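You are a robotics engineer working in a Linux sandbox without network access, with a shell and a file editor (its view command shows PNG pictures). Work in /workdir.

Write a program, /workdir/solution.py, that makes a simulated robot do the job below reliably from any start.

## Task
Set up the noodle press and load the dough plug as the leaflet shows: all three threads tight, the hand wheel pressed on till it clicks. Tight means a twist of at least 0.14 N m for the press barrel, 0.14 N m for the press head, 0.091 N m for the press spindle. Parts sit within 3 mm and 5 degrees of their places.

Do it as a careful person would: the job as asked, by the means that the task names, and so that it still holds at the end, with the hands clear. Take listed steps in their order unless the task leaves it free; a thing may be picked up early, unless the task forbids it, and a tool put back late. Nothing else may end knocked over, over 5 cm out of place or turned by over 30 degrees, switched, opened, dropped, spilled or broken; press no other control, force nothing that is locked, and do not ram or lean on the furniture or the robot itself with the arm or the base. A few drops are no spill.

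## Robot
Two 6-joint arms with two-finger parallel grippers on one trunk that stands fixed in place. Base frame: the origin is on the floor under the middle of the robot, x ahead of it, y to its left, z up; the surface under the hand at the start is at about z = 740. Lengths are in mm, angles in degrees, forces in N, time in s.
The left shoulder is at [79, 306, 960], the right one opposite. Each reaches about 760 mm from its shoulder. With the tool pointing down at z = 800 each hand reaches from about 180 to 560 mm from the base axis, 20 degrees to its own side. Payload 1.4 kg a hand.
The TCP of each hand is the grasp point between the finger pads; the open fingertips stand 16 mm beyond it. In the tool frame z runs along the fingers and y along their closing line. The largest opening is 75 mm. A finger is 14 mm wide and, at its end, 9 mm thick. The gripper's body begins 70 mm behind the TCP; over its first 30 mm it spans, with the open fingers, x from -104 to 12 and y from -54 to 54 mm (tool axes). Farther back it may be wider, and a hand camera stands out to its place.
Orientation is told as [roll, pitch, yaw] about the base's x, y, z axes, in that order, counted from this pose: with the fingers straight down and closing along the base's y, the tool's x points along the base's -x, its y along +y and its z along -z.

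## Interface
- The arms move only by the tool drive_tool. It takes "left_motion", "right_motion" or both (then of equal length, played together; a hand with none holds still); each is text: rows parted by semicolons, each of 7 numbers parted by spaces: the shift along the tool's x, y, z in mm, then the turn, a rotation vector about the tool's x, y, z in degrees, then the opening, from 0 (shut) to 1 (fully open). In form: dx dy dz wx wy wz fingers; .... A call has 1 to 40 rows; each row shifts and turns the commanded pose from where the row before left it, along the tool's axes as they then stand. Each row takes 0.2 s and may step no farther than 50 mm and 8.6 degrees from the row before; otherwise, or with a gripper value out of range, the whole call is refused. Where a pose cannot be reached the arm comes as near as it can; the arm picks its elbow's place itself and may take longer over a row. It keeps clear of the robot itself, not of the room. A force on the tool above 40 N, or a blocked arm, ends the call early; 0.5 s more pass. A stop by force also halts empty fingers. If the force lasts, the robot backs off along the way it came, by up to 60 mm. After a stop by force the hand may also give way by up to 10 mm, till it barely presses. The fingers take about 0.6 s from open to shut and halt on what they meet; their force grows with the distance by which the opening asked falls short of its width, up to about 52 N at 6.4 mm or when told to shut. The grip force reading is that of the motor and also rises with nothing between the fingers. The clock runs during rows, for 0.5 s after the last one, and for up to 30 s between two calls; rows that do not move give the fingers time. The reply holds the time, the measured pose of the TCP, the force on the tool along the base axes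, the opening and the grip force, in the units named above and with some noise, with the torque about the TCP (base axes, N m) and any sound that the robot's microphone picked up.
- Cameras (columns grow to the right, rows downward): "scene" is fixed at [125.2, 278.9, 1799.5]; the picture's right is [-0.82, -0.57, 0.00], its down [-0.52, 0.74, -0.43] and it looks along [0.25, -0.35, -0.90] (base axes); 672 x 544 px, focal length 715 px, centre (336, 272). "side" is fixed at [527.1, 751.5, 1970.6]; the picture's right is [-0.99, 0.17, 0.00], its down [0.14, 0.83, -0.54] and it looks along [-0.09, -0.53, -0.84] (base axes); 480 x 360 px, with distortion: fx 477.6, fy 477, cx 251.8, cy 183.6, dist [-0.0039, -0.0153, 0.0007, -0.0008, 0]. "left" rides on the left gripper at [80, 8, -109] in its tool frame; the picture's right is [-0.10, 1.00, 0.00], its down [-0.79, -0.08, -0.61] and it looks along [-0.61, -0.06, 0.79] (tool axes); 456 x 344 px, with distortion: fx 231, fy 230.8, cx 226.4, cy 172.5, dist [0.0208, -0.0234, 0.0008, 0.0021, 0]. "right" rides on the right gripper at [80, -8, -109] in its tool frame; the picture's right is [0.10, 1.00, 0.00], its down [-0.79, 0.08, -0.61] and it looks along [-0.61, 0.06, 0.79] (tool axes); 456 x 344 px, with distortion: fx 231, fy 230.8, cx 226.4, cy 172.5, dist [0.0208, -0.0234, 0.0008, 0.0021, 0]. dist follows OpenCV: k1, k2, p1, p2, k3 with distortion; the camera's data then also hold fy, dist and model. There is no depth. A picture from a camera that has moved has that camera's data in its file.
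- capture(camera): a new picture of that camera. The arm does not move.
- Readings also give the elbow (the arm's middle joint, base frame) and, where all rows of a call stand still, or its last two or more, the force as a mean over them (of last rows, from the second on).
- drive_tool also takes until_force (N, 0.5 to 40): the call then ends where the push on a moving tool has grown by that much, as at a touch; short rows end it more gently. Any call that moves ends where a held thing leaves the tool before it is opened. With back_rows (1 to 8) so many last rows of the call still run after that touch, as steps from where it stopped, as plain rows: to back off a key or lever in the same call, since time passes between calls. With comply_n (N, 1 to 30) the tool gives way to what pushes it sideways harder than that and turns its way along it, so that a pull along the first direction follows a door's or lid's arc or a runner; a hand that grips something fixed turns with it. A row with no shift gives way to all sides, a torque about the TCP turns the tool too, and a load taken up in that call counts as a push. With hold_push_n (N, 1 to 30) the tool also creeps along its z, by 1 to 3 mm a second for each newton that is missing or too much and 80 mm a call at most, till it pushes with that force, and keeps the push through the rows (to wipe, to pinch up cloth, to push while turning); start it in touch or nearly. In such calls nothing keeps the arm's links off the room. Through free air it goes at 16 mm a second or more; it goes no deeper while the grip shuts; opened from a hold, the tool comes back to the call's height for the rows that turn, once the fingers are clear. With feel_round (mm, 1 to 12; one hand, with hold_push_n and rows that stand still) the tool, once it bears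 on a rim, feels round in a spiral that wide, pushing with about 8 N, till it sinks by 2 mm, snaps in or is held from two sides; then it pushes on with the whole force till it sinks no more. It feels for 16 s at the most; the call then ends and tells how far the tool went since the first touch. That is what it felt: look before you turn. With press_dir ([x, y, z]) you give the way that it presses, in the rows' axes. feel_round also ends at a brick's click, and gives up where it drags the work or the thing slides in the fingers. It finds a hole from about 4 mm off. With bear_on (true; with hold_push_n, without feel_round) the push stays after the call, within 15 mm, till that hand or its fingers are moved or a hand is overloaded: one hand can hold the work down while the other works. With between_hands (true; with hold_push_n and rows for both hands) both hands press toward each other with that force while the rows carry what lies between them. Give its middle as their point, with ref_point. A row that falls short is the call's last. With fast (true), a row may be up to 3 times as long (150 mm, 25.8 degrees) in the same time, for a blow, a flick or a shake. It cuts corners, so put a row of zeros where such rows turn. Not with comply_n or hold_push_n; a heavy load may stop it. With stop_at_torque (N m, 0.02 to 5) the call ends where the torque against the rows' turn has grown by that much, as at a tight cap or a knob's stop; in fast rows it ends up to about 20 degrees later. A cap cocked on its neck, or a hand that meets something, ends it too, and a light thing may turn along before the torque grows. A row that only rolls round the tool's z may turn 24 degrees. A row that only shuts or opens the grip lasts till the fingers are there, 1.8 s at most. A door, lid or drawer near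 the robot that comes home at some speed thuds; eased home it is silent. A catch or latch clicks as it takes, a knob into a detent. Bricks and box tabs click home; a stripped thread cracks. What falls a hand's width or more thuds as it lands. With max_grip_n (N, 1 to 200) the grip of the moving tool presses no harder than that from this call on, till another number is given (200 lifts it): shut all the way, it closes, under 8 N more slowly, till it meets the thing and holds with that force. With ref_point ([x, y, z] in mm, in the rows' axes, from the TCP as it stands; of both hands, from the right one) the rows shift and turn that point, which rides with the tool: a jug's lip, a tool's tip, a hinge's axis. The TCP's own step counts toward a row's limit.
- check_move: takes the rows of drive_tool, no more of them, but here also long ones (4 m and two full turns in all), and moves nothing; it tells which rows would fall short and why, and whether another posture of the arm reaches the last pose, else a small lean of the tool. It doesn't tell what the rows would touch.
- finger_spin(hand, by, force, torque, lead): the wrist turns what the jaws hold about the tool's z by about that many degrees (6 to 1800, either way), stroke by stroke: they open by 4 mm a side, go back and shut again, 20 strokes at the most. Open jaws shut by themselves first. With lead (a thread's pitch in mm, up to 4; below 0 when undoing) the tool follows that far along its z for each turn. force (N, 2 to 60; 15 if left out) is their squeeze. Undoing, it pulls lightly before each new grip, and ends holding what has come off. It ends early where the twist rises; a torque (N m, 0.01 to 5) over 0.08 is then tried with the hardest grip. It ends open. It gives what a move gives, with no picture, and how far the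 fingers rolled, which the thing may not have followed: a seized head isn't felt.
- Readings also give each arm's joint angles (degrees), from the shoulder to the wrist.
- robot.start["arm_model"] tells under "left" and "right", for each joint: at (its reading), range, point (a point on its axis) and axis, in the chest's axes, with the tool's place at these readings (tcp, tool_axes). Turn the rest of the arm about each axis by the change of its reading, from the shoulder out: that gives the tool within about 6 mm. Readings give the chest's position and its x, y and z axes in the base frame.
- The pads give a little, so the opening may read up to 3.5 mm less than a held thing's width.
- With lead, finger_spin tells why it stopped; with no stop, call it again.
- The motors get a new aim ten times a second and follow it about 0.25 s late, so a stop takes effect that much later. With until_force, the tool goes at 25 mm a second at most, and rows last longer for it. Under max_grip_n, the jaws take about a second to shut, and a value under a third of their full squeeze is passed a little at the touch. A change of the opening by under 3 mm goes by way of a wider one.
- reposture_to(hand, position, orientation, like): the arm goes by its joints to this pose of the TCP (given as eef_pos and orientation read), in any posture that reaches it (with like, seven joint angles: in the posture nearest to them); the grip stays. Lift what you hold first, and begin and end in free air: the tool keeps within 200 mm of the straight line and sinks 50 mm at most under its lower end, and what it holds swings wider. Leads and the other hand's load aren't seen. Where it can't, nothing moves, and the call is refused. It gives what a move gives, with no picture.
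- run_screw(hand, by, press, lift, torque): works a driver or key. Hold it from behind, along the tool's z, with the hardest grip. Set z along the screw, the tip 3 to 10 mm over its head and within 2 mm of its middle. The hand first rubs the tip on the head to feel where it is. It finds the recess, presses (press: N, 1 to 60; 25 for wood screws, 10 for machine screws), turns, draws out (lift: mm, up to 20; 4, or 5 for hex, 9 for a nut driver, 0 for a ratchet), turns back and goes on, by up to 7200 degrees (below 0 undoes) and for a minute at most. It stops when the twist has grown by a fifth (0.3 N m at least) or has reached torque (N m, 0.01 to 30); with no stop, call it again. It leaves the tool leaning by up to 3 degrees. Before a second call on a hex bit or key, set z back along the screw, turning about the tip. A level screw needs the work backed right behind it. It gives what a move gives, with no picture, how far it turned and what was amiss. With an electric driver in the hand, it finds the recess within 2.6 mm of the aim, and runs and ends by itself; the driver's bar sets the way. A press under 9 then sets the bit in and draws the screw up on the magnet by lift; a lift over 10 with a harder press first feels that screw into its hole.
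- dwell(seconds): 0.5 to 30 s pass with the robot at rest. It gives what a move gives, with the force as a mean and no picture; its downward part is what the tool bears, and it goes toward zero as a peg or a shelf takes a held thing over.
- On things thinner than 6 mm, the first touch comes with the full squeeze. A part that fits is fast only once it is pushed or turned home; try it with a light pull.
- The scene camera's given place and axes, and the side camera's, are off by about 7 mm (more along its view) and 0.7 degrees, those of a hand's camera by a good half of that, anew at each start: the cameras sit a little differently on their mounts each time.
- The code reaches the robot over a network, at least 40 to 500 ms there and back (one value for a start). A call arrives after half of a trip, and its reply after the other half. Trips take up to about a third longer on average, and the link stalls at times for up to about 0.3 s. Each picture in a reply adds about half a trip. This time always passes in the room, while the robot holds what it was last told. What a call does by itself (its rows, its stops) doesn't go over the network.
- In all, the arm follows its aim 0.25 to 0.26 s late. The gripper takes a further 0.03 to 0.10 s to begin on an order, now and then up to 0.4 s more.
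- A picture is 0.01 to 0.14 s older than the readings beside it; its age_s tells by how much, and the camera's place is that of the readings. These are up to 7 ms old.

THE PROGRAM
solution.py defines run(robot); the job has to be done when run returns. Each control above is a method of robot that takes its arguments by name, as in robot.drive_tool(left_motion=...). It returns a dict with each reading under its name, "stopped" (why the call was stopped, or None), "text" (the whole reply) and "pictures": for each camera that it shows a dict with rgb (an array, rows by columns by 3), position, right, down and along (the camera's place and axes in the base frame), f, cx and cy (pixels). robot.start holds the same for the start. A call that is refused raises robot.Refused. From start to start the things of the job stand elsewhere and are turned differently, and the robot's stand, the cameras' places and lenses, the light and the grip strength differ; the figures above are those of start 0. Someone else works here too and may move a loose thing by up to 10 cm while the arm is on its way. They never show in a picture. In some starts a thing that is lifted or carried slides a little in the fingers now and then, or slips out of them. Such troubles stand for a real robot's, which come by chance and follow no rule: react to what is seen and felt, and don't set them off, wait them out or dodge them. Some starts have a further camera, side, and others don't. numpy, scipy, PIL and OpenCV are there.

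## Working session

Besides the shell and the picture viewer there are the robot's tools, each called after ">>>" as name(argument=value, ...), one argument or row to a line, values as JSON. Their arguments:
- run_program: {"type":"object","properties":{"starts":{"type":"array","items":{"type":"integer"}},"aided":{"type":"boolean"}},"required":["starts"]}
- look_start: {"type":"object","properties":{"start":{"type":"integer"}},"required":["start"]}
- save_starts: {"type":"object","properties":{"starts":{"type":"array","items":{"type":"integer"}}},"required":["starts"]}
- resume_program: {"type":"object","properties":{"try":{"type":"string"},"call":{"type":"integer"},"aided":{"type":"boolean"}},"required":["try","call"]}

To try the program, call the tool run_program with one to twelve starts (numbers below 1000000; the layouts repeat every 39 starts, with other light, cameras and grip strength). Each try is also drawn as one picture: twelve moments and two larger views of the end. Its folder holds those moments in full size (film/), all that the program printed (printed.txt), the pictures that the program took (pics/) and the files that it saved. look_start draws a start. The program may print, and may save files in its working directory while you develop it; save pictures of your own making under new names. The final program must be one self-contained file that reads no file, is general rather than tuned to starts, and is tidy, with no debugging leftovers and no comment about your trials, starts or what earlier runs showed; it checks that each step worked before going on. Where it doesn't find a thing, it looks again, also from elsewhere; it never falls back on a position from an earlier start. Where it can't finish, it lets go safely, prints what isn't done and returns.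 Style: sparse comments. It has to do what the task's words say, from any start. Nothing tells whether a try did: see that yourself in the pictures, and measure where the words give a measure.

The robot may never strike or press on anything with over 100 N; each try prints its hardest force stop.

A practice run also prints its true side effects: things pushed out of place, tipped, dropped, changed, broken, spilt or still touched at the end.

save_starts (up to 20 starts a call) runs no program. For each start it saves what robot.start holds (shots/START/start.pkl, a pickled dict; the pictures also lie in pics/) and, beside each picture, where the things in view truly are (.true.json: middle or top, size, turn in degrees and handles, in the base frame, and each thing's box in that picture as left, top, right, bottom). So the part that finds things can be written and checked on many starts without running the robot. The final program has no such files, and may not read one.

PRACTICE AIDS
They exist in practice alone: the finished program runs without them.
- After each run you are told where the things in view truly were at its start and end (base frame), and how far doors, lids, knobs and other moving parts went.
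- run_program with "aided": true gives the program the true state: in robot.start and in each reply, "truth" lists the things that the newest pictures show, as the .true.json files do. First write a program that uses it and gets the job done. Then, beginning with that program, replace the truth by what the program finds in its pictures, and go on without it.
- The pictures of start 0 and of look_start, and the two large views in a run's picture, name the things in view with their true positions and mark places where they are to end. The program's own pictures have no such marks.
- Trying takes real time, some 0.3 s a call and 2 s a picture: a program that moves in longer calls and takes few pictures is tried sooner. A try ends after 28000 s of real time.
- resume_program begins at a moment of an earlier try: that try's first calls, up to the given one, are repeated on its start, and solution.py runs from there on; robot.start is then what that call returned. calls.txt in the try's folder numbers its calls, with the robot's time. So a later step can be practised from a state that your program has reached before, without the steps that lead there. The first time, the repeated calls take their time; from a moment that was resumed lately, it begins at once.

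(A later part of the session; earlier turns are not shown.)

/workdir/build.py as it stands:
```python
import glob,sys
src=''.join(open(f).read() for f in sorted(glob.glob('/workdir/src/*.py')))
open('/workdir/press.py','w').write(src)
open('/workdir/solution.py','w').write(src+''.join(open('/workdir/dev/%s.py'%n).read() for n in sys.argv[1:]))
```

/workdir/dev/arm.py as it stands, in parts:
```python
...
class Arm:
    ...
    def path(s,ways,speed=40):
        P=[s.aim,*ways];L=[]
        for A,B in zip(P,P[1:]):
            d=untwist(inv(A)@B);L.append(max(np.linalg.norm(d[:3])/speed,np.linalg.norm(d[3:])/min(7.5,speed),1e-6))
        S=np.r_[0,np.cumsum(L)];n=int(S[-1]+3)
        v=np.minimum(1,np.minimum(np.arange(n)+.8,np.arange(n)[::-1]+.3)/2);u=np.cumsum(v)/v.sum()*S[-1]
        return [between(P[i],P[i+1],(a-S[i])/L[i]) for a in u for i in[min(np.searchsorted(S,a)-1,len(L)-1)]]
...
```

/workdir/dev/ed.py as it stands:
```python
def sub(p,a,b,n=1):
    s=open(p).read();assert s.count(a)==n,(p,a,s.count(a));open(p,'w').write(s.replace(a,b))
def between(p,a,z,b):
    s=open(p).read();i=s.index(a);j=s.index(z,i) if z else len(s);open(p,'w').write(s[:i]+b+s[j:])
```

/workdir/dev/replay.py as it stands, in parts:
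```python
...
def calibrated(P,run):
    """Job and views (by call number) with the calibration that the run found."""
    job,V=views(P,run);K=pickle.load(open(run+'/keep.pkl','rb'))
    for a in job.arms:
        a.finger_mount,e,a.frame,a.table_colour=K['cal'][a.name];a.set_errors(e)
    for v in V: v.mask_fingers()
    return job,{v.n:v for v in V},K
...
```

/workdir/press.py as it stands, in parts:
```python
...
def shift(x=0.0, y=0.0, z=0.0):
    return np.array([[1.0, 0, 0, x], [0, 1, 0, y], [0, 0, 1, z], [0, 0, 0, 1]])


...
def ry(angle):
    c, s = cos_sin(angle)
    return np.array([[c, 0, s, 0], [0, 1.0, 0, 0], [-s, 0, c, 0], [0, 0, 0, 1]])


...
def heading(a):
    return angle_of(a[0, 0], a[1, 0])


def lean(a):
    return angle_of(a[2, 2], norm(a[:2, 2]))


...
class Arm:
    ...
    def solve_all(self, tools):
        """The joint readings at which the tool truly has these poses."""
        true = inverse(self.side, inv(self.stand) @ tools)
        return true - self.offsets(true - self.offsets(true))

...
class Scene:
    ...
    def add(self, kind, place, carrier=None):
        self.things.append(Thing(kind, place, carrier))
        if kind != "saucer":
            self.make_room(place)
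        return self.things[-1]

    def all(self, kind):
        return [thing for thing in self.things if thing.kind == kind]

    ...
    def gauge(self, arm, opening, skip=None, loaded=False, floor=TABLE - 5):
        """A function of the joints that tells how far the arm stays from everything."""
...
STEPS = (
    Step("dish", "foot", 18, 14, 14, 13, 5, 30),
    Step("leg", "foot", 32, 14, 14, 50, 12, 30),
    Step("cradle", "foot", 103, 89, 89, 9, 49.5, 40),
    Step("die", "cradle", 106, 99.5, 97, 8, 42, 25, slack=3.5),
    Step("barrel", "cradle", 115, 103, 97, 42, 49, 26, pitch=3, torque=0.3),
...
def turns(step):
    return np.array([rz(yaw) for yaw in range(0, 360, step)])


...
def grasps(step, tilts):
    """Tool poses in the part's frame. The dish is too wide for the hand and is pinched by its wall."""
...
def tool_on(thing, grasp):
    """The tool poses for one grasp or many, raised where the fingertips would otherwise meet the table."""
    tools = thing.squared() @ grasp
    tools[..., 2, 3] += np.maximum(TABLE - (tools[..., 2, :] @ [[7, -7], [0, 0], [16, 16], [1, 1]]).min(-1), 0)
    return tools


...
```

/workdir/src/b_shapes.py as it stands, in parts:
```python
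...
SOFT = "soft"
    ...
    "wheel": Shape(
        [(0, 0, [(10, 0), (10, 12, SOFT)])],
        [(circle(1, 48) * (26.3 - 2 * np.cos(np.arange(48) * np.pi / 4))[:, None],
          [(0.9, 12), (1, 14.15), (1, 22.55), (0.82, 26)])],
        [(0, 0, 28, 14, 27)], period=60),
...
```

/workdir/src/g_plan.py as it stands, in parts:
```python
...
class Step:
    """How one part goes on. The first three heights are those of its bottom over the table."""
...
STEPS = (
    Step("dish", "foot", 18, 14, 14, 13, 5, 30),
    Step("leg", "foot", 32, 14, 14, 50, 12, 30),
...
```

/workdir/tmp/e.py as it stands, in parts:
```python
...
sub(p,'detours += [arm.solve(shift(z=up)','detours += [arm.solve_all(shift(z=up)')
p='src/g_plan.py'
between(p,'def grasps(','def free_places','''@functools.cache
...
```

```bash
cd /workdir && cat src/f_finding.py; sed -n 132,150p src/h_job.py
```

```text
# Finding things

# The heights of each thing's clearest outlines, and its colour inside the first of them: brightness,
# red and yellow as log ratios to the table's. The surest come first.
LOOKS = {
    "foot": ((13, 32), (-0.45, 0.5, 0.02)), "rack": ((26,), (-0.13, 0.25, 0.3)), "head": ((24,), (-0.4, 0.26, 0.95)),
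    "piston": ((11,), (-0.45, -0.47, -0.35)), "die": ((17,), (-0.35, 0.25, 0.9)), "cradle": ((8,), (0.25, 0, 0)),
    "dish": ((26,), (0.38, 0, 0)), "saucer": ((13,), (0.23, -0.12, -0.08)), "barrel": ((77,), (-0.15, 0, 0)),
    "wheel": ((23,), (-0.65, 0, 0)), "plug": ((38,), (0.35, 0.04, 0.04)), "spindle": ((43,), (0.1, 0, 0)),
}
# The tilts, besides upright, at which a part can come to rest when it has fallen.
RESTS = {"leg": (90, 74, 106), "die": (90,), "barrel": (94, 180), "plug": (90,), "piston": (90, 124),
         "head": (90, 151, 180), "spindle": (90, 74), "wheel": (38,)}
TABLE_AREA = (130, -760), (880, 560)
FOOT_AREA = (100, -500), (750, 400)
SWEEP = ((-15, 245, 960, (12,)), (0, 290, 960, (20, -18, -52)), (20, 440, 930, (-50, -28, -5, 18)))
STANDING = certainty(4, 4, 1, 0.5, 0.5, 5)
LYING = certainty(4, 4, 1.5, 2, 2, 6)
GOOD_FIT, FAIR_FIT = 0.72, 0.6
LEG_FLOOR, SAUCER_FLOOR = 6.0, 5.0


def tones(colours):
    return colours.mean(2), colours[..., 0] - colours[..., 1], colours[..., 1] - colours[..., 2]


def propose(chart, kind, count, area=True):
    """The likeliest upright places of a thing in the chart, with their scores."""
    (heights, colour), shape = LOOKS[kind], SHAPES[kind]
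    _, colours, weight = chart.layer(heights[0])
    shown = np.float32(weight > 0.005)
    strange = shown * np.minimum(sum(((np.clip(tone, -0.75, most) - usual) / spread) ** 2 for tone, usual, spread, most
                                     in zip(tones(colours), colour, (0.45, 0.14, 0.22), (1, 0.5, 2))), 4)
    yaws, scores = np.arange(0, shape.period or 1, 250 / shape.radius), []
    for yaw in yaws:
        points, tangents = apply(rz(yaw), shape.points), apply(rz(yaw), shape.tangents)
        levels, across = [abs(points[:, 2] - height) <= 2 for height in heights], tangents[:, 0] - 1j * tangents[:, 1]
        edges = np.mean([chart.gather(chart.layer(height)[0], points[level, :2], -across[level] ** 2 / level.sum())
                         for height, level in zip(heights, levels)], 0)
        rim = points[levels[0], :2] - 4 * unit(points[levels[0], :2])
        share = chart.gather(shown, rim, 1 / len(rim))
        scores.append(np.where(area & (share > 0.2), edges - 0.2 * chart.gather(strange, rim, 1 / len(rim)), -1))
    scores = np.array(scores)
    return [(shift(*chart.grid[cell], TABLE) @ rz(yaws[scores.argmax(0)[cell]]), scores.max(0)[cell])
            for cell in chart.peaks(scores.max(0), count, 20)]


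def find_leaflet(chart, beyond_x):
    """The middle of the leaflet's lower edge: a bright line of the board's length."""
    bright = np.clip(chart.layer(0)[1].mean(2), 0.05, 0.25)
    along, past = np.arange(-208, 209, 2), np.r_[-250:-214:2, 216:252:2]
    strips = [(x, ys, weight) for depth in (2, 5, 8)
              for x, ys, weight in ((depth, along, 1), (-depth, along, -1), (depth, past, -2))]
    x, y, weights = np.array([(x, y, weight) for x, ys, weight in strips for y in ys]).T
    scores = {yaw: chart.gather(bright, apply(rz(yaw), np.c_[x, y, 0 * x])[:, :2], weights)
              * (chart.grid[..., 0] > beyond_x) for yaw in range(-12, 13)}
    yaw = max(scores, key=lambda yaw: scores[yaw].max())
    return shift(*chart.grid[chart.peaks(scores[yaw], 1, 0)[0]], TABLE) @ rz(yaw) @ shift(-8)


def find_platform(views):
    """How far out the robot's platform reaches: its lower edge is dark against the table."""
    chart = Chart([view for view in views if view.pose[0, 3] > 180], (120, -440), (205, 440))
    _, colours, weight = chart.layer(55)
    return chart.grid[0, np.gradient(colours.mean(2), axis=1)[(weight > 0.005).all(1)].sum(0).argmax(), 0] - 1


def at_rest(shape, place):
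    """How surely a shape that rests on something is at this place."""
    if lean(place) < 12:
        return STANDING
    return hinged(LYING, shift(*-apply(place, [0, 0, shape.height / 2])) @ place)


def red_disc(chart, least=0.6, area=True):
    """Roughly where the foot is, by its colour alone, if at least this share of it shows."""
    _, colours, weight = chart.layer(14)
    red = np.float32(tones(colours)[1] > 0.35)

    def mean(values, radii):
        points = np.vstack([circle(r, r) for r in radii])
        return chart.gather(values, points, 1 / len(points))

    share = mean(red, range(10, 85, 8))
    score = share - mean(red, (90, 98, 106)) - 0.2 * mean((weight > 0.005) - red, (74, 82))
    score[~(area & (share > least))] = -9
    return shift(*chart.grid[score > score.max() - 0.01].mean(0), TABLE) if score.max() > -9 else None


def sight_foot(view):
    place = red_disc(Chart([view], *FOOT_AREA))
    if place is None:
        return None
    best = max((view.fit(SHAPES["foot"], inv(view.pose) @ place @ rz(yaw), certainty(15, 15, 15, 4, 4, 30), widest=7)
                for yaw in range(0, 120, 15)), key=Fit.merit)
    return best if best.merit() > GOOD_FIT else None


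class Eyes:
    """Calibrates the arms, charts the table and keeps track of the things on it."""

    def __init__(self, scene, arms):
        self.scene, self.arms, self.views, self.bare_spots = scene, arms, [], []

    def take(self, arm):
        for other in self.arms:
            if other is not arm:
                self.scene.park(other)

    def look_from(self, arm, q):
        self.take(arm)
        self.scene.travel(arm, q, None if arm.load else FULL_OPENING)
        return arm.look()

    def sweep_stops(self, arm, offset=0):
        stops = [arm.solve(arm.base @ rz((bearing - offset) * arm.side) @ shift(radius, 0, height) @ hand(0, tilt))
                 for tilt, radius, height, bearings in SWEEP for bearing in bearings]
        gap = self.scene.gauge(arm, FULL_OPENING)
        return [q for q in stops if q is not None and gap(q) > 15]

    def sweep(self, arm, offset=0):
        return [self.look_from(arm, q) for q in self.sweep_stops(arm, offset)]

    def viewpoints(self, arm, spot, count):
        """Postures, as near and as unlike as may be, in which the hand camera sees the spot."""
        gap, found = self.scene.gauge(arm, FULL_OPENING, arm.load, bool(arm.load), TABLE + 15), []
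        c, s = cos_sin(10 if arm.load else 22)
        for distance in range(300 if arm.load else 230, 640, 35):
            for yaw, tilt in itertools.product(sorted(range(-90, 91, 15), key=abs), (0, 12, -10, 24, 36)):
                q = arm.solve(shift(*spot[:3, 3]) @ hand(arm.bearing(spot) + yaw, tilt)
                              @ shift(s * distance - 80, 0, 109 - c * distance), 3)
                if q is not None and gap(q) > 20 and self.scene.is_in_sight(arm.tool(q) @ arm.mount, spot):
                    found.append(q)
            if len(found) > 4 * count:
                break
        chosen = found[:1]
        while len(chosen) < min(count, len(found)):
            chosen.append(max(found, key=lambda q: norm((q - chosen) * [2, 2, 2, 1, 1, 1]).min()))
        return chosen

    def views_of(self, arm, spot, count):
        """Pictures of a spot from several sides, each taken only when it is asked for."""
        for q in self.viewpoints(arm, spot, count):
            yield self.look_from(arm, q)

    def calibrate(self, arm, foot):
        """Learns an arm's errors from pictures of the foot, and gives the foot's place."""
        for attempt in range(3):
            views = self.sweep(arm, 8 * attempt)
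            if not attempt:
                arm.fit_mount(views)
            spot = red_disc(Chart(views, *FOOT_AREA)) if foot is None or attempt == 1 else foot
            if spot is None:
                continue
            views += [self.look_from(arm, q) for q in sorted(self.viewpoints(arm, spot, 9), key=lambda q: q[5])]
            sightings = [(view, fit) for view in views for fit in [sight_foot(view)] if fit]
            if len(sightings) < 6:
                continue
            place, misfits = arm.calibrate(sightings, on_table(sightings[-1][0].pose @ sightings[-1][1].pose))
            if (misfits < 60).sum() >= max(6, 0.65 * len(misfits)):
                self.views += views
                return place
            arm.set_errors(0 * arm.errors)
        raise Trouble(f"the {arm.name} hand camera could not be calibrated on the foot")

    def prepare(self):
        """The foot also ties the two arms' frames together, so it must not have been moved in between."""
        first, second = self.arms
        foot = self.calibrate(first, None)
        place = self.calibrate(second, foot)
        if apart(place, foot) > 20:
            foot = next((on_table(view.pose @ fit.pose) for view in self.views_of(first, place, 4)
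                         for fit in [sight_foot(view)] if fit), place)
        second.frame = foot @ inv(place @ rz(120 * round(heading(inv(place) @ foot) / 120)))
        second.set_errors(second.errors)
        for arm in self.arms:
            own = [view for view in self.views if view.arm is arm]
            _, colours, weight = Chart(own, (320, 150 * arm.side - 300), (520, 150 * arm.side + 300)).layer(0)
            arm.table_colour = np.exp(np.median(colours[weight > 0.01], 0) / 2)
        self.scene.platform_front = find_platform(self.views)
        self.scene.add("foot", foot)
        self.chart_table()

    def confirm(self, kind, place):
        """Fits a thing in the three pictures that show its place best. Gives the place and how well it fitted."""
        shape = SHAPES[kind]
        views = sorted(self.views, key=lambda view: -len(view.outline(shape, inv(view.pose) @ place)[0])
                       / norm((view.pose - place)[:3, 3]) ** 2)[:3]
        fits = [view.fit(shape, inv(view.pose) @ place, certainty(3, 3, 1.5, 0.7, 0.7, 4)) for view in views]
        found = [view.pose @ fit.pose for view, fit in zip(views, fits)]
        middle = np.median([seen[:2, 3] for seen in found], 0)
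        merits = sorted(fit.merit() * (norm(seen[:2, 3] - middle) < 6) for fit, seen in zip(fits, found))
        return shift(*middle, place[2, 3]) @ rz(heading(found[0])), merits[1]

    def identify(self, chart, kind, leniency):
        """Adds the thing to the scene if the chart shows it. Otherwise gives the places that came nearest."""
        saucers, options = self.scene.all("saucer"), []
        for place, score in propose(chart, kind, 8):
            if kind == "plug" and saucers and apart(place, saucers[0].place) < 25:
                place = shift(z=SAUCER_FLOOR) @ place
            elif self.scene.is_taken(place, 8):
                continue
            u, v, _ = apply(inv(self.scene.leaflet), place[:3, 3])
            if len(options) < 3 and (u < 0 or abs(v) > LEAFLET_HALF_WIDTH):
                options.append((*self.confirm(kind, place), score))
        good = [(2 * merit + score, place) for place, merit, score in options
                if min(merit + min(score, 0.5) / 5 - 0.81, (score - 0.2) / 2) > -leniency]
        if good:
            self.scene.add(kind, max(good, key=lambda option: option[0])[1])
        return [] if good else [option[0] for option in options[:2]]

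    def chart_table(self):
        for attempt in range(4):
            chart = Chart(self.views, *TABLE_AREA)
            self.scene.leaflet = find_leaflet(chart, self.scene.all("foot")[0].place[0, 3] + 85)
            doubts = {kind: self.identify(chart, kind, 0.025 * attempt) for kind in LOOKS if not self.scene.all(kind)}
            missing = [kind for kind in doubts if kind != "saucer" and not self.scene.all(kind)]
            if not missing or attempt == 3:
                break
            for arm in self.arms:
                spots = [spot for kind in missing for spot in doubts[kind] if spot[1, 3] * arm.side > 0]
                self.views += [view for spot in spots for view in self.views_of(arm, spot, 2)]
                if attempt:
                    self.views += self.sweep(arm, 7 * attempt)
        for rack in self.scene.all("rack"):
            legs = [self.confirm("leg", rack.place @ shift(*hole, LEG_FLOOR)) for hole in RACK_HOLES]
            for place, _ in sorted(legs, key=lambda leg: -leg[1])[:3]:
                self.scene.add("leg", place, rack)
        self.scene.charted = True
        self.find_bare_spots(chart)

    def find_bare_spots(self, chart):
        """Spots (x, y, room) amid the things where the table is plain, or will be once a thing is taken."""
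        edges, colours, weight = chart.layer(0)
        plain = np.all([abs(tone) < limit for tone, limit in zip(tones(colours), (0.3, 0.07, 0.07))], 0)
        room = cv2.distanceTransform(np.uint8(plain & (abs(edges) < 0.4) & (weight > 0.02)), cv2.DIST_L2, 5)
        places = np.float32([thing.place[:2, 3] for thing in self.scene.things])
        spots = np.dstack([chart.grid, room * chart.CELL])[::12, ::12].reshape(-1, 3)
        self.bare_spots = [(x, y, np.inf) for x, y in places] + [
            (x, y, room) for x, y, room in spots if cv2.pointPolygonTest(cv2.convexHull(places), (x, y), True) > -40]

    def fit(self, view, thing, place, prior=None, start=None, widest=3):
        back, moved = inv(view.pose), place @ inv(thing.place)
        others = [(other.shape, back @ there) for other in self.scene.things if other is not thing
                  for there in [moved @ other.place if other.root() is thing else other.place]
                  if apart(there, place) < 200]
        return view.fit(thing.shape, back @ place, at_rest(thing.shape, place) if prior is None else prior, others,
                        None if start is None else back @ start, widest)

    def whereabouts(self, view, thing):
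        """Places that a loose thing may have been pushed to, as far as the picture tells."""
        if thing.fallen or thing.kind not in LOOKS:
            return self.suspects(view, thing, thing.place @ shift(z=thing.shape.height / 2), 50)[:1]
        chart, period = Chart([view], thing.place[:2, 3] - 220, thing.place[:2, 3] + 220), thing.shape.period or 1
        area = norm(chart.grid - thing.place[:2, 3]) < 125
        if thing.kind == "foot":
            spot = red_disc(chart, 0.12, area)
            return [] if spot is None else [spot @ rz(heading(thing.place) + yaw) for yaw in range(-45, 46, 15)]
        return [place @ rz(period * round(heading(inv(place) @ thing.place) / period))
                for place, score in propose(chart, thing.kind, 4, area)
                if score > 0.08 and not self.scene.is_taken(place, 0, thing)]

    def track(self, view, thing):
        """Whether the picture shows a thing at its place or, if it is loose, nearby. Notes the place."""
        fit = self.fit(view, thing, thing.place)
        if fit.merit() < GOOD_FIT + 0.06 and not thing.carrier:
            fits = [self.fit(view, thing, place, widest=7 if thing.kind == "foot" else 4)
                    for place in self.whereabouts(view, thing)]
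            fit = max([fit] + [other for other in fits if other.merit() > GOOD_FIT + 0.03 and other.merit()
                               > fit.merit() + 0.08 * (apart(view.pose @ other.pose, thing.place) > 15)], key=Fit.merit)
        seen = view.pose @ fit.pose
        if fit.merit() < (FAIR_FIT if apart(seen, thing.place) < 3 else GOOD_FIT):
            return False
        if apart(seen, thing.place) > 5 or abs(heading(inv(thing.place) @ seen)) > 8:
            self.scene.move(thing, seen)
        thing.place = seen
        return True

    def follow(self, view, thing):
        """Tracks a thing that may have been moved together with what carries it."""
        root = thing.root()
        return self.track(view, thing) or root is not thing and self.track(view, root) and self.track(view, thing)

    def look_for(self, arm, thing):
        """Whether a thing is seen about its place from somewhere else."""
        return any(self.follow(view, thing) for view in self.views_of(arm, thing.place, 4))

    def suspects(self, view, thing, near, radius):
        """Poses around a place, upright or fallen, at which the picture may show the thing. The best come first."""
        spots = self.scene.ledges(near, radius)
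        places = [place for tilt in (0, *RESTS.get(thing.kind, ())) for place in view.scan(thing.shape, tilt, spots)]
        fits = [self.fit(view, thing, place) for place in places + [thing.place] + thing.guesses]
        places = [view.pose @ fit.pose for fit in sorted(fits, key=Fit.merit)[::-1] if fit.merit() > FAIR_FIT + 0.05]
        # What the first pictures show as well is not a thing that has fallen since.
        return [place for place in places if lean(place) < 12 or self.confirm(thing.kind, place)[1] < FAIR_FIT]

    def examine(self, thing, place):
        """The pose near a place on which two further pictures agree, if there is one."""
        middle = place @ shift(z=thing.shape.height / 2)
        for arm in sorted(self.arms, key=lambda arm: apart(arm.base, place)):
            views = list(self.views_of(arm, middle, 2))
            options = [[self.fit(view, thing, option) for view in views]
                       for option in [place] + [other for view in views
                                                for other in self.suspects(view, thing, middle, 24)[:5]]]
            best = max(options, key=lambda fits: sum(fit.merit() for fit in fits))
            if len(views) == 2:
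                merits = [fit.merit() for fit in best]
                return views[0].pose @ best[0].pose if min(merits) > FAIR_FIT and np.mean(merits) > GOOD_FIT else None
        return None

    def search(self, thing, elsewhere=False):
        """Whether a lost thing is found, near its last place or anywhere on the table. Notes the place."""
        arms, examined = sorted(self.arms, key=lambda arm: apart(arm.base, thing.place)), [thing.place] * 2 * elsewhere
        self.scene.things.remove(thing)
        self.scene.charted = False
        try:
            stops = [(arm, q) for arm in arms for q in self.viewpoints(arm, thing.place, 2)]
            stops += [(arm, q) for offset in (0, 14) for arm in arms for q in self.sweep_stops(arm, offset)]
            for arm, q in stops:
                view = self.look_from(arm, q)
                for place in self.suspects(view, thing, view.pose @ shift(z=260), 330)[:2]:
                    if sum(apart(place, other) < 20 for other in examined) < 2:
                        examined.append(place)
                        found = self.examine(thing, place)
                        if found is not None:
                            if apart(found, thing.place) > 5:
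                                thing.carrier, thing.screwed_in = None, 0.0
                            self.scene.move(thing, found)
                            return True
            return False
        finally:
            self.scene.things.append(thing)
            self.scene.charted = True

    def watch(self, view, near):
        """Checks on the loose things around a place."""
        for thing in self.scene.things:
            if not thing.carrier and thing is not view.arm.load and 10 < apart(thing.place, near) < 220:
                at = inv(view.pose) @ thing.place
                if len(view.outline(thing.shape, at)[0]) > 0.3 * len(thing.shape.points):
                    before = thing.place
                    if self.track(view, thing) and apart(thing.place, before) < 5:
                        thing.place = before


            arm.back_off(step.clearance)
        if thing.setbacks % 2:  # something else may have been taken for it
            self.eyes.search(thing, elsewhere=True)
        raise Trouble(f"the {thing.kind} could not be {'gripped' if plan.arm else 'reached'}")

    def close_in(self, arm, step, thing, grasp):
        """Brings the open hand up to a thing. Gives False if the grasp has to be planned anew."""
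        opening, away = step.width + FINGER_PLAY, step.clearance * (1.4 if thing.fallen else 1)
        self.eyes.take(arm)
        for distance, tolerance in ((away + HOVER, 12), (away - 6, 3)):
            before, tool = thing.place, tool_on(thing, grasp) @ shift(z=-distance)
            if distance > away:
                self.scene.travel(arm, arm.reach(tool), opening)
            else:
                arm.glide(tool)
                arm.settle(1.2)
            view = arm.look()
            if not self.eyes.follow(view, thing):
                self.find(arm, thing)
```

```bash
cd /workdir && cat > tmp/e1.py <<'EOF'
import sys; sys.path.insert(0,'dev')
from ed import *
sub('src/b_shapes.py','[(0, 0, [(10, 0), (10, 12, SOFT)])],','[(0, 0, [(10.75, 0), (10.75, 12.5, SOFT)])],')
sub('src/b_shapes.py','26.3 - 2 * np.cos','26.3 - 1.7 * np.cos')
sub('src/b_shapes.py','[(0.9, 12), (1, 14.15), (1, 22.55), (0.82, 26)]','[(0.87, 12.5), (1, 13.75), (1, 22.7), (0.84, 25.6)]')
sub('src/g_plan.py','Step("dish", "foot", 18, 14, 14, 13, 5, 30),','Step("dish", "foot", 18, 13, 14, 13, 5, 30, slack=2),')
EOF
python tmp/e1.py; cat dev/replay.py; cat tmp/plan.py; cat dev/wraps.py | head -80; grep -n "TROUBLE\|!!\|========" runs/035_start25/trace.txt | cut -c1-200 | head -60
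```

```text
import pickle,glob,os,cv2,numpy as np
def load(run):
    L=pickle.load(open(f'{run}/log.pkl','rb'))
    F=sorted([f for f in glob.glob(f'{run}/pics/*.png') if not os.path.basename(f).startswith('000')],key=lambda f:int(os.path.basename(f).split('_')[0]))
    C=[l for l in L if l['name']=='capture'];F=F[len(F)-len(C):]
    for l,f in zip(C,F): l['file']=f
    return L
def reply(l):
    r=dict(l['r'])
    if 'file' in l:
        c=l['k']['camera'];r['pictures']={c:{**r['pictures'][c],'rgb':cv2.imread(l['file'])[:,:,::-1].copy()}}
    return r
class End(Exception): pass
class Replay:
    class Refused(Exception): pass
    def __init__(s,run): s.L=load(run);s.start=s.L[0]['r'];s.i=0
    def __getattr__(s,name):
        def f(**k):
            s.i+=1
            if s.i>=len(s.L) or s.L[s.i]['name']!=name: raise End(s.i)
            return reply(s.L[s.i])
        return f
def views(P,run):
    """Job and all views of a logged run, without running the program."""
    R=Replay(run);job=P.Job(R);V=[]
    for i,l in enumerate(R.L):
        if 'left_eef_pos' in l['r']: job.link.latest=l['r']
        if 'file' in l:
            c=l['k']['camera'];a=[a for a in job.arms if a.name==c][0];v=P.View(a,reply(l)['pictures'][c]);v.truth=l['r'].get('truth');v.n=i;V.append(v)
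    return job,V
def calibrated(P,run):
    """Job and views (by call number) with the calibration that the run found."""
    job,V=views(P,run);K=pickle.load(open(run+'/keep.pkl','rb'))
    for a in job.arms:
        a.finger_mount,e,a.frame,a.table_colour=K['cal'][a.name];a.set_errors(e)
    for v in V: v.mask_fingers()
    return job,{v.n:v for v in V},K
def drawn(v,items,zoom=4,size=440,box=None):
    im=cv2.resize((255*(v.rgb[:,:,::-1]/255)**.7).astype(np.uint8),None,fx=zoom,fy=zoom,interpolation=cv2.INTER_CUBIC);pts=[]
    for (shape,at),col in zip(items,[(0,0,255),(0,255,0),(255,0,0),(255,0,255),(0,255,255)]*9):
        px=v.outline(shape,at)[1];pts+=list(px)
        for u,w in px: cv2.circle(im,(int((u+.5)*zoom),int((w+.5)*zoom)),2,col,-1)
    if pts:
        c=(np.min(pts,0)+np.max(pts,0))/2;r=box or max(45,(np.max(pts,0)-np.min(pts,0)).max()/2+10);c=np.clip(c,r,None)
        im=im[int((c[1]-r)*zoom):int((c[1]+r)*zoom),int((c[0]-r)*zoom):int((c[0]+r)*zoom)]
    im=cv2.resize(im,None,fx=size/max(im.shape),fy=size/max(im.shape),interpolation=cv2.INTER_AREA)
    out=np.zeros((size,size,3),np.uint8);out[:im.shape[0],:im.shape[1]]=im[:size,:size];cv2.putText(out,str(v.n),(5,18),0,.6,(0,255,255),2);return out
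def sheet(ims,cols=3):
    ims=list(ims)
    while len(ims)%cols and len(ims)>cols: ims.append(0*ims[0])
    cv2.imwrite('/workdir/tmp/m.png',np.vstack([np.hstack(ims[i:i+cols]) for i in range(0,len(ims),cols)]))
import sys,time;sys.path[:0]=['/workdir','/workdir/dev','/workdir/tmp']
import press as P,numpy as np,data,fake
from cal import NAMES,place
np.set_printoptions(suppress=True,precision=1,linewidth=200)
def one(job,k): return job.scene.all(k)[0]
def setup(s):
    job=P.Job(fake.Fake(P,s));sc=job.scene
    seen=[];sc.leaflet=None
    for t in data.truth(s):
        k=NAMES.get(t['name'])
        if not k: continue
        W=place(t)
        if any(k==a and P.apart(W,b)<10 for a,b in seen): continue
        seen.append((k,W))
        if k=='leaflet': sc.leaflet=W
        else: sc.add(k,W)
    if not sc.all('rack'):
        L=np.array([l.place[:2,3] for l in sc.all('leg')]);d=L[0]-L[-1]
        sc.add('rack',P.shift(*L.mean(0),740)@P.rz(P.angle_of(*d)))
    F=sc.all('foot')[0].place
    if sc.leaflet is None:
        xs=[t.place[0,3]+t.shape.radius*(t.kind!='rack') for t in sc.things if abs(t.place[1,3]-F[1,3])<200]
        sc.leaflet=P.shift(max(xs)+25,F[1,3],740)
    for l in sc.all('leg'): l.carrier=sc.all('rack')[0]
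    sc.charted=True;sc.platform_front=161
    job.eyes.bare_spots=np.array([(x,y,60) for x in range(220,600,30) for y in range(-400,400,30) if x<sc.leaflet[0,3]-40])
    return job,[k for k,_ in seen]
def dry(s):
    job,k=setup(s);sc=job.scene;out=[]
    for a in job.arms: sc.park(a)
    todo=[]
    for step in P.STEPS:
        if step.kind=='leg':
            foot=one(job,'foot').place
            sockets=sorted(range(3),key=lambda i:-P.apart(foot@P.shift(*P.SOCKETS[i]),job.arms[1].base))
            todo+=[(step,l,i) for l,i in zip(sorted(sc.all('leg'),key=lambda l:l.place[1,3]),sockets)]
        else: todo.append((step,one(job,step.kind),0))
    for step,thing,i in todo:
        t=time.time();b=job.berth(step,i);p=P.plan_transfer(sc,job.arms,step,thing,b);txt=step.kind[:4]+' '
        legs=[b]
        if p.cost>12:
            h=P.plan_relay(sc,job.arms,step,thing,b,job.eyes.bare_spots);txt+='(%.0f)'%p.cost+('R ' if h else 'NORELAY ')
            if h: legs=[h,b]
        for b in legs:
          try:
            p=P.plan_transfer(sc,job.arms,step,thing,b);a=p.arm
            if a is None: raise P.Trouble('noplan')
            tilt=P.lean(p.grasp@P.ry(180))
            job.eyes.take(a);sc.travel(a,a.reach(thing.place@p.grasp@P.shift(z=-step.clearance-10)),step.width+15)
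            a.glide(thing.place@p.grasp);a.load,a.hold=thing,P.inv(p.grasp);thing.carrier=None;(a.rise if sc.gauge(a,step.width,thing)(a.reach(P.shift(z=38)@a.tool(a.aim)))>2 else a.back_off)(P.LIFT)
            c,yaw,span=P.approach(a,sc.gauge(a,step.width+15,thing),step,b,a.hold,0)
            sc.travel(a,a.reach(P.shift(z=b.entry+10)@b.place@P.rz(yaw)@P.inv(a.hold)))
            txt+='%s%d/%.1f%s '%(a.name[0],round(tilt),p.cost,'[%d]'%(span[0]-span[1]) if span else '')
            a.glide(b.place@P.rz(yaw)@P.inv(a.hold));a.open(step.width+15);a.back_off(step.clearance)
          except P.Trouble as e: txt+='FAIL:'+str(e)
          thing.place=b.place
          for a in job.arms: a.load=None
        thing.place=job.seat(step,i);thing.carrier=one(job,step.guide)
        if p.cost>6 or s==22 or 'R' in txt or 'FAIL' in txt: out.append(txt+('T%.0f'%(time.time()-t) if time.time()-t>3 else ''))
    print(s,one(job,'foot').place[:2,3],'t%.0f'%job.link.latest['t'],'|'.join(out),flush=True)
if __name__=='__main__':
  for s in map(int,sys.argv[1:]): dry(s)
def _prep(r, e):
    KEEP['cal'] = {a.name: (a.finger_mount, a.errors, a.frame, a.table_colour) for a in e.arms}
    KEEP['things'] = [(t.kind, t.place) for t in e.scene.things]; KEEP['leaflet'] = e.scene.leaflet; KEEP['spots'] = e.bare_spots
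    return 'cpu%.0f leaflet %s platform %.0f\n' % (time.process_time(), _pl(e.scene.leaflet), e.scene.platform_front) + '\n'.join('      %s %s %s' % (t.kind, _pl(t.place), _tru(t)) for t in e.scene.things)
def _snap(j):
    KEEP.setdefault('scenes', []).append((len(KEEP['robot'].log) - 1, [(t.kind, t.place, t.carrier and j.scene.things.index(t.carrier)) for t in j.scene.things]))
_wrap(Eyes, 'prepare', None, _prep)
_wrap(Arm, 'calibrate', None, lambda r, a, S, p: '%s n%d %s %s' % (a.name, len(S), _f(r[1], 0), _f(a.errors)))
_wrap(Eyes, 'track', None, lambda r, e, v, t, *a: '%s %s %s %s %s' % (t.kind, r, _ms(), _pl(t.place), _tru(t)))
_wrap(Eyes, 'search', lambda e, t, **k: '!! %s cpu%.0f' % (t.kind, time.process_time()), lambda r, e, t, **k: '!! %s %s %s cpu%.0f' % (r, _pl(t.place), _tru(t), time.process_time()))
_wrap(Eyes, 'suspects', None, lambda r, e, v, t, *a: '%s %s %s' % (_ms(), [_pl(p) for p in r[:2]], _tru(t)))
_wrap(Eyes, 'examine', None, lambda r, e, t, p: '%s %s' % (_ms(), None if r is None else _pl(r)))
_wrap(Eyes, 'look_for', lambda e, a, t: '!! ' + t.kind)
_wrap(Job, 'fit_part', lambda j, s, t, *a: (_snap(j), '======== ' + s.kind + ' cpu%.0f' % time.process_time())[1])
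_wrap(Job, 'transfer'); _wrap(Job, 'withdraw', lambda j: 'END %d left' % len(j.to_do()))
_wrap(Job, 'recover', lambda j, s, t, k: '!! %s %s' % (t.kind, _tru(t)))
_wrap(Job, 'put', lambda j, a, s, b, g=None: '%s %s' % ('berth' if g else '!! halt', _pl(b().place)))
_wrap(Job, 'take_hold', None, lambda a, j, s, t, b: '%s tilt%.0f q%s left%s' % (a.name, lean(a.tool() @ ry(180)), _f(a.joints(), 0), _f(untwist(inv(a.tool()) @ a.tool(a.aim)))))
_wrap(Job, 'close_in', None, lambda r, *a: None if r else '!! False')
_old_il = Job.inspect_load
def _il(j, v, s):
    _M.clear(); h0 = v.arm.hold; f0 = v.arm.first_hold; k0 = len(KEEP.get('fits', [])); r = _old_il(j, v, s); t = v.arm.load; del KEEP['fits'][k0 + 1:]
    TR('  load', _ms(), '' if r else '!! poor', '' if f0 is v.arm.first_hold else '!! slid', 'd', _f(untwist(inv(h0) @ v.arm.hold)), _pl(t.place), _tru(t)); return r
Job.inspect_load = _il
_wrap(Job, 'line_up', None, lambda r, j, a, *k: '%s tilt%.0f q%s bias%s' % (r, lean(a.tool() @ ry(180)), _f(a.joints(), 0), _f(a.bias)))
_wrap(Job, 'sink', None, lambda r, j, a, tool, e, *k: '%s off%s %s %s' % (r or '!! False', _f((a.tool() - tool)[:3, 3]), _arm(a), _tru(a.load, a.tool() @ a.hold)))
_wrap(Job, 'snap', None, lambda r, j, a, *k: '%s %s' % (r or '!! False', _tru(a.load)))
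_wrap(Arm, 'feel_round', None, lambda r, a, tool, rad, f: None if rad == 1 and f < 5 else 'r%.1f f%.1f %s %s %s' % (rad, f, _arm(a), _tru(a.load, a.tool() @ a.hold), a.link.heard))
_wrap(Thread, 'tighten', None, lambda r, t: '%s %.0f %s' % (r or '!! False', t.thing.screwed_in, _tru(t.thing)))
def _chk(r, j, a, s, t, k):
    v = _V[-1]; f = _M[-1]; n = len(_M); _M.clear()
    return '%s q%.2f/%d %s %s' % ('!! %d fits' % n if n > 1 else '', f.quality, f.count, _f(untwist(inv(t.place) @ v.pose @ f.pose)), _tru(t))
_wrap(Job, 'check', lambda *a: _M.clear() or '', _chk)
_wrap(Arm, 'shut', None, lambda r, a, f: _arm(a))
_old_play = Arm.play
def _play(a, rows, opening=None, **k):
    r = _old_play(a, rows, opening, **k)
    if r or 'stop_at_torque' in k or len(rows) <= 3 and a.load and a.load.kind in ('barrel', 'head', 'spindle') and abs(a.read('torque')[2]) > .12:
        TR('    play', len(rows), ('!! ' if r and 'torque' not in r else '') + (r or '').split(';')[0][-50:], _arm(a), 'q5 %.0f' % a.joints()[5], 'lag%s' % _f(a.aim - a.joints()), _tru(a.load, a.tool() @ a.hold) if a.load else '')
    return r
Arm.play = _play
19: 170  342.2 fit_part ======== dish cpu78
35: 200  408.4 fit_part ======== leg cpu86
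52: 230  470.5 fit_part ======== leg cpu94
70: 261  531.0 fit_part ======== leg cpu100
79: 275  560.6   load q0.72/83 best0.75 of 81  !! slid d [-0.7 -0.9 -1.0 2.4 -1.2 0.1] [320.5 -203.7 808.8] y57 l3.4 true[332 -209 810] t2 err[-11.5 5.3 -1.2]
87: 292  596.2 fit_part ======== cradle cpu107
102: 320  665.2 fit_part ======== die cpu123
111: 335  695.0   load q0.87/62 best0.90 of 81  !! slid d [1.0 -1.6 1.3 -16.0 -16.1 -0.1] [384.5 -221.4 886.0] y60 l22.6 true[393 -227 886] t1 err[-8.5 5.6 -0.0]
113: 337  699.9   load q0.84/43 best0.87 of 81  !! slid d [-1.2 1.8 -0.4 15.9 15.9 -0.1] [381.7 -220.9 882.5] y10 l21.2 true[396 -229 875] t22 err[-14.3 8.1 7.5]
121: 350  724.0 fit_part ======== barrel cpu130
161: 415  876.6 fit_part ======== plug cpu139
177: 445  936.8 fit_part ======== piston cpu146
194: 477 1000.4 fit_part ======== head cpu153
225: 540 1146.8 fit_part ======== spindle cpu160
226: 540 1146.8 take_hold TROUBLE the spindle could not be reached
227: 540 1146.8 transfer TROUBLE the spindle could not be reached
228: 540 1146.8 recover !! spindle true[752 139 740] t0 err[-13.5 10.7 0.0]
229: 542 1150.2 look_for !! head
231: 544 1154.3 search !! spindle cpu160
241: 559 1218.6   search !! True [740.5 149.6 740.4] y-0 l0.3 true[752 139 740] t0 err[-11.5 10.6 0.4] cpu195
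242: 559 1218.6 take_hold TROUBLE the spindle could not be reached
243: 559 1218.6 transfer TROUBLE the spindle could not be reached
244: 559 1218.6 recover !! spindle true[752 139 740] t0 err[-11.5 10.6 0.4]
245: 559 1218.6 look_for !! head
247: 562 1227.1 take_hold TROUBLE the spindle could not be reached
248: 562 1227.1 transfer TROUBLE the spindle could not be reached
249: 562 1227.1 recover !! spindle true[752 139 740] t0 err[-11.5 10.6 0.4]
250: 562 1227.1 look_for !! head
252: 564 1229.3 search !! spindle cpu196
312: 662 1619.0   search !! True [578.1 39.0 753.0] y-89 l89.2 true[752 139 740] t0 err[-173.9 -100.0 13.0] cpu387
313: 662 1619.0 take_hold TROUBLE the spindle could not be reached
314: 662 1619.0 transfer TROUBLE the spindle could not be reached
315: 662 1619.0 recover !! spindle true[752 139 740] t0 err[-173.9 -100.0 13.0]
316: 662 1619.0 look_for !! head
318: 664 1625.2 take_hold TROUBLE the spindle could not be reached
319: 664 1625.2 transfer TROUBLE the spindle could not be reached
320: 664 1625.2 recover !! spindle true[752 139 740] t0 err[-173.9 -100.0 13.0]
321: 664 1625.2 look_for !! head
323: 666 1628.1 search !! spindle cpu389
494: 950 2657.3   search !! False [578.1 39.0 753.0] y-89 l89.2 true[752 139 740] t0 err[-173.9 -100.0 13.0] cpu824
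495: 950 2657.3 take_hold TROUBLE the spindle could not be reached
496: 950 2657.3 transfer TROUBLE the spindle could not be reached
497: 950 2657.3 recover !! spindle true[752 139 740] t0 err[-173.9 -100.0 13.0]
498: 950 2657.3 look_for !! head
500: 952 2661.4 take_hold TROUBLE the spindle could not be reached
501: 952 2661.4 transfer TROUBLE the spindle could not be reached
502: 952 2661.4 recover !! spindle true[752 139 740] t0 err[-173.9 -100.0 13.0]
503: 952 2661.4 look_for !! head
505: 954 2664.0 search !! spindle cpu825
520: 976 2725.0   search !! True [572.5 49.5 754.3] y-80 l88.7 true[752 139 740] t0 err[-179.5 -89.5 14.3] cpu851
521: 976 2725.0 take_hold TROUBLE the spindle could not be reached
522: 976 2725.0 transfer TROUBLE the spindle could not be reached
523: 976 2725.0 recover !! spindle true[752 139 740] t0 err[-179.5 -89.5 14.3]
524: 976 2725.0 look_for !! head
526: 978 2730.1 take_hold TROUBLE the spindle could not be reached
527: 978 2730.1 transfer TROUBLE the spindle could not be reached
528: 978 2730.1 recover !! spindle true[752 139 740] t0 err[-179.5 -89.5 14.3]
529: 978 2730.1 look_for !! head
531: 980 2732.7 search !! spindle cpu852
539: 992 2766.8   search !! True [574.5 50.6 754.6] y-87 l89.7 true[752 139 740] t0 err[-177.5 -88.4 14.6] cpu864
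```

```bash
cd /workdir && cat src/c_vision.py | sed -n 1,150p; cat tmp/sl.py
```

```text
# Vision

FINGER_CORNERS = np.array([
    [[-43.8, 2.1, -30.1], [-8.75, 0.2, 10.45], [4.55, 0.8, 16.35], [7.4, 2.6, 12.8], [8.15, 7.05, -15.05],
     [7.6, 22.95, -51.55], [3.95, 25.65, -69.25]],
    [[-53.8, 1.85, -42.25], [-6.9, -0.85, 11.9], [4.7, 0.05, 16.0], [7.8, 1.35, 12.2], [8.05, 5.95, -14.6],
     [8.25, 23.2, -56.2], [6.65, 24.55, -64.75]]])
PALM_CORNERS = np.array([[9, -57, -67], [9, 57, -67]])


class Fingers:
    """The outline of the fingers in their hand's picture, in the tool frame."""

    def __init__(self, side, width):
        self.corners = (FINGER_CORNERS + [0, width / 2, 0]) * [[[1, side, 1]], [[1, -side, 1]]]
        self.rows = np.array([[*point, *unit(b - a)] for finger in self.corners
                              for a, b, count in zip(finger, finger[1:], (22, 7, 2, 10, 30, 12))
                              for point in a + (b - a) * np.linspace(0.1, 0.9, count)[:, None]])

    def edges(self, _eye):
        return self.rows[:, :3], self.rows[:, 3:]

    def hides(self, points, _eye):
        return np.zeros(len(points), bool)


@dataclass
class Fit:
    """A shape's pose in the camera frame, how sure it is, and how much of the outline was met."""
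    pose: np.ndarray
    information: np.ndarray
    quality: float = 0.0
    count: int = 0

    def merit(self):
        return self.quality * min(1, self.count / 30)


def camera_pose(picture):
    u, _, vt = np.linalg.svd(np.c_[picture["right"], picture["down"], picture["along"]])
    return pose(u @ vt, picture["position"])


def certainty(*spreads):
    return np.diag(1 / np.array(spreads, float) ** 2)


def hinged(information, joint):
    """Information about a pose, from that about a frame in which it stands at joint."""
    axes = joint[:3, :3]
    carried = np.block([[axes, np.radians(np.cross(joint[:3, 3], axes.T).T)], [0 * axes, axes]])
    return carried.T @ information @ carried


def edge_map(image):
    """The edges of an image as complex numbers of twice their angle, at most 1 strong."""
    slope = (cv2.Sobel(image, -1, 1, 0) + 1j * cv2.Sobel(image, -1, 0, 1)) / 8
    edge = (slope * slope).sum(2)
    return edge / (abs(edge) + 3 * np.sqrt(abs(edge)) + 6)


class View:
    """One picture of a hand camera."""

    def __init__(self, arm, picture):
        self.arm, self.rgb = arm, picture["rgb"]
        self.joints = inverse(arm.side, camera_pose(picture) @ inv(arm.given_mount))
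        self.fingers = Fingers(arm.side, arm.width())
        self.focal = np.array([picture["f"], picture.get("fy", picture["f"])])
        self.centre = np.array([picture["cx"], picture["cy"]])
        self.distortion = np.array(picture.get("dist", np.zeros(5)), float)
        self.size = np.array(self.rgb.shape[1::-1])
        self.image = cv2.GaussianBlur(np.sqrt(self.rgb.astype(np.float32) + 8) * 20, (0, 0), 0.6)
        self.mask_fingers()

    @property
    def pose(self):
        return self.arm.tool(self.joints) @ self.arm.mount

    def mask_fingers(self):
        mask = np.zeros(self.rgb.shape[:2], np.uint8)
        for corners in (*self.fingers.corners, PALM_CORNERS):
            top = self.project(apply(inv(self.arm.mount), corners))
            outline = np.vstack([top, [[top[-1, 0], len(mask)], [top[0, 0], len(mask)]]])
            cv2.fillPoly(mask, [np.round(outline).astype(np.int32)], 1)
        self.mask = cv2.dilate(mask, np.ones((5, 5), np.uint8))

    def project(self, points):
        p = points[..., :2] / np.maximum(points[..., 2:], 1)
        r = np.minimum((p * p).sum(-1, keepdims=True), 2.5)
        k1, k2, p1, p2, k3 = self.distortion[:5]
        p = p * (1 + r * (k1 + r * (k2 + r * k3))) + 2 * p[..., :1] * p[..., 1:] * [p1, p2] + (r + 2 * p * p) * [p2, p1]
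        return p * self.focal + self.centre

    def outline(self, shape, at, others=()):
        """The visible edge points of a shape at a pose in the camera frame, their pixels and normals."""
        eye = inv(at)[:3, 3]
        points, tangents = shape.edges(eye)
        seen = apply(at, points)
        pixels = self.project(seen)
        shown = ((pixels > 3) & (pixels < self.size - 4)).all(1) & (seen[:, 2] > 20)
        if shape is not self.fingers:
            u, v = np.round(pixels[shown]).astype(int).T
            shown[shown] = (self.mask[v, u] == 0) | (apply(self.arm.mount, seen[shown])[:, 0] > 11)
        shown[shown] = ~shape.hides(points[shown], eye)
        for other, place in others:
            back = inv(place)
            shown[shown] = ~other.hides(apply(back, seen[shown]), back[:3, 3], 1.5)
        along = self.project(seen[shown] + 0.1 * tangents[shown] @ at[:3, :3].T) - pixels[shown]
        return points[shown], pixels[shown], unit(along)[:, ::-1] * [1, -1]

    def crossings(self, pixels, normals, reach):
        """Offsets and strengths of the picture's edges along the normals."""
        steps = np.arange(-reach - 1, reach + 1.1, 0.5)
        line, along = pixels[:, None] + steps[:, None] * normals[:, None], normals[:, None, ::-1] * [1, -1]
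        colours = sum(cv2.remap(self.image, np.float32(line + k * along), None, cv2.INTER_CUBIC,
                                borderMode=cv2.BORDER_REPLICATE) for k in (-1.2, 0, 1.2)) / 3
        change = norm(colours[:, 2:] - colours[:, :-2])
        before, here, after = change[:, :-2], change[:, 1:-1], change[:, 2:]
        peak = (here > before) & (here >= after)
        offsets = steps[2:-2] + 0.25 * peak * (before - after) / np.where(peak, before - 2 * here + after, -1)
        return offsets, peak * here ** 2 / (here ** 2 + 25) * np.sqrt(here / (here + 20))

    def fit(self, shape, expected, prior, others=(), start=None, widest=3):
        """Moves a shape's outline onto the edges of the picture, from so many pixels away."""
        at = expected if start is None else start
        for width in (width for width in (7, 5, 4, 3, 2, 1.3, 0.9, 0.7) if width <= widest):
            points, pixels, normals = self.outline(shape, at, others)
            if len(points) < 8:
                return Fit(expected, np.zeros((6, 6)))
            offsets, strengths = self.crossings(pixels, normals, int(2.5 * width + 1.5))
            seen = apply(at, points)
            slopes = np.stack([((self.project(seen + 0.1 * axis) - pixels) * normals).sum(1) * 10
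                               for axis in at[:3, :3].T], 1)
            jacobian = np.c_[slopes, np.radians(np.cross(points, slopes))]
            pull, step = prior @ untwist(inv(expected) @ at), np.zeros(6)
            for _ in range(5):
                likely = strengths * np.exp(-0.5 * ((offsets - (jacobian @ step)[:, None]) / width) ** 2)
                total = likely.sum(1) + 1e-12
                met = total / (total + 0.08)
                weighted = jacobian.T * met / max(width, 1) ** 2
                information = weighted @ jacobian
                step = np.linalg.solve(information + prior, weighted @ ((likely * offsets).sum(1) / total) - pull)
            at = at @ twist(step)
        return Fit(at, information, met.mean(), len(points))

    def scan(self, shape, tilt, spots):
        """Tries a shape at rest on each spot, turned every way. Gives the likeliest poses."""
        back, rest, found = inv(self.pose), shape.resting(tilt), []
        edges = gaussian_filter(edge_map(self.image) * (1 - self.mask), 1.0)
import sys,glob,re,numpy as np
np.set_printoptions(suppress=True,precision=1,linewidth=200)
n=0
for f in sum((sorted(glob.glob(f'runs/{r}_start*/trace.txt')) for r in sys.argv[1:]),[]):
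    for l in open(f):
        m=re.search(r'======== (\w+)',l)
        if m: k=m[1]
        if 'take_hold' in l: prev=None
        m=re.search(r'  load q(\S+)/(\d+) best(\S+) .*d \[(.*?)\] \[.*?\] y\S+ l(\S+) true\[.*?\] t(\d+) err\[(.*?)\]',l)
        if m:
            n+=1;d=np.array(m[4].split(),float)
            if 'slid' in l or 'poor' in l or abs(float(m[5])-int(m[6]))>3: print(f[5:-10],k,l[:5],'q',m[1],m[3],'slid' if 'slid' in l else '    ',d,'lean',m[5],'true',m[6],'errz',m[7].split()[2])
print(n)
```

```bash
cd /workdir && python build.py hook trace wraps && cat > tmp/d25.py <<'EOF'
import sys,time;sys.path[:0]=['/workdir','/workdir/dev','/workdir/tmp']
import press as P,numpy as np
from replay import *
np.set_printoptions(suppress=True,precision=1,linewidth=200)
job,V,K=calibrated(P,'runs/035_start25')
n,things=K['scenes'][-1];print(n)
sc=job.scene
for k,p,c in things: sc.add(k,p)
for t,(k,p,c) in zip(sc.things,things):
    if c is not None and c is not False: t.carrier=sc.things[c]
    print(k,p[:3,3],c)
sc.leaflet=K['leaflet'];sc.charted=True;sc.platform_front=161;job.eyes.bare_spots=K['spots']
print(sc.leaflet[:3,3],P.heading(sc.leaflet),sc.high_walls)
step=P.STEPS[-2];thing=sc.all('spindle')[0]
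arm=job.arms[1];print(arm.errors, arm.frame)
tilts=P.TILTS
options=P.turns(15)[:,None]@P.grasps(step,tilts)
print(options.shape,[round(P.lean(g@P.ry(180))) for g in P.grasps(step,tilts)])
tools=P.tool_on(thing,options)
q=arm.solve_all(np.stack([tools,P.shift(z=38)@tools,tools@P.shift(z=-step.clearance-10)],-3))
gap=sc.gauge(arm,step.width+15,thing)
for i in range(24):
    for j in range(options.shape[1]):
        if np.isfinite(q[i,j,0]).all(): print(i*15,j,q[i,j,0],q[i,j,1],[round(gap(x),1) if np.isfinite(x).all() else None for x in q[i,j]])
EOF
python tmp/d25.py
```

```text
540
foot [ 382.9 -221.3  740.5] None
rack [540.1  78.6 740. ] None
head [ 383.7 -221.   907.9] 7
die [ 382.  -220.6  837.6] 4
cradle [ 381.7 -222.   829.4] 0
dish [ 383.7 -220.7  754.6] 0
saucer [ 355.6 -524.8  740. ] None
barrel [ 383.7 -221.   838.9] 4
wheel [ 540.9 -255.7  740. ] None
plug [ 384.4 -220.7  857.7] 7
piston [ 384.3 -220.6  896.7] 7
spindle [738.5 149.7 740. ] None
leg [ 428.3 -171.4  753.8] 0
leg [ 318.5 -206.5  754.4] 0
leg [ 404.1 -283.8  753.9] 0
[ 627.  -165.4  740. ] 3.0000000000000004 [830.5 545. ]
[-0.1  0.9 -0.4 -4.1 -0.5  1.8 -0.1 -0.2 -0.1 -0.   0.4  4.1 -0.4 -0.7  0.  -0.1  0.1 -1.2 -0.1  0.   0. ] [[  1.   -0.    0.  -29.8]
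 [  0.    1.    0.    7.5]
 [  0.    0.    1.    0. ]
 [  0.    0.    0.    1. ]]
(24, 12, 4, 4) [0, 10, 20, 10, 28, 35, 42, 20, 48, 30, 54, 60]
```

>>> look_start(
  start=25,
)

```text
t: 0.0
left_eef_pos: [317.3, 349.7, 958.9]
left_orientation: [0.5, -0.1, 0.2]
left_contact_force: [0.7, -0.4, -0.1]
left_torque: [0.02, 0.01, 0.02]
left_grip_width: 75.3
left_grasp_force: 0.0
left_joint angles: [-9.1, 7.3, 0.0, 101.7, 70.9, 90.5, -8.9]
left_elbow: [115.3, 308.2, 1218.9]
right_eef_pos: [264.3, -346.1, 985.0]
right_orientation: [-0.2, 0.0, 0.3]
right_contact_force: [0.1, -0.2, -0.4]
right_torque: [0.0, 0.01, -0.03]
right_grip_width: 75.4
right_grasp_force: 0.1
right_joint angles: [-10.3, -4.3, 0.0, 107.6, 76.7, 90.2, -10.6]
right_elbow: [62.5, -297.5, 1220.6]
chest position: [0.2, 0.0, 960.1]
chest axes: [[1.0, 0.0, 0.0], [0.0, 1.0, 0.0], [0.0, 0.0, 1.0]]
pictures: runs/036_start25/pics/000_scene.png, runs/036_start25/pics/000_right.png, runs/036_start25/pics/000_left.png, runs/036_start25/pics/000_side.png
```

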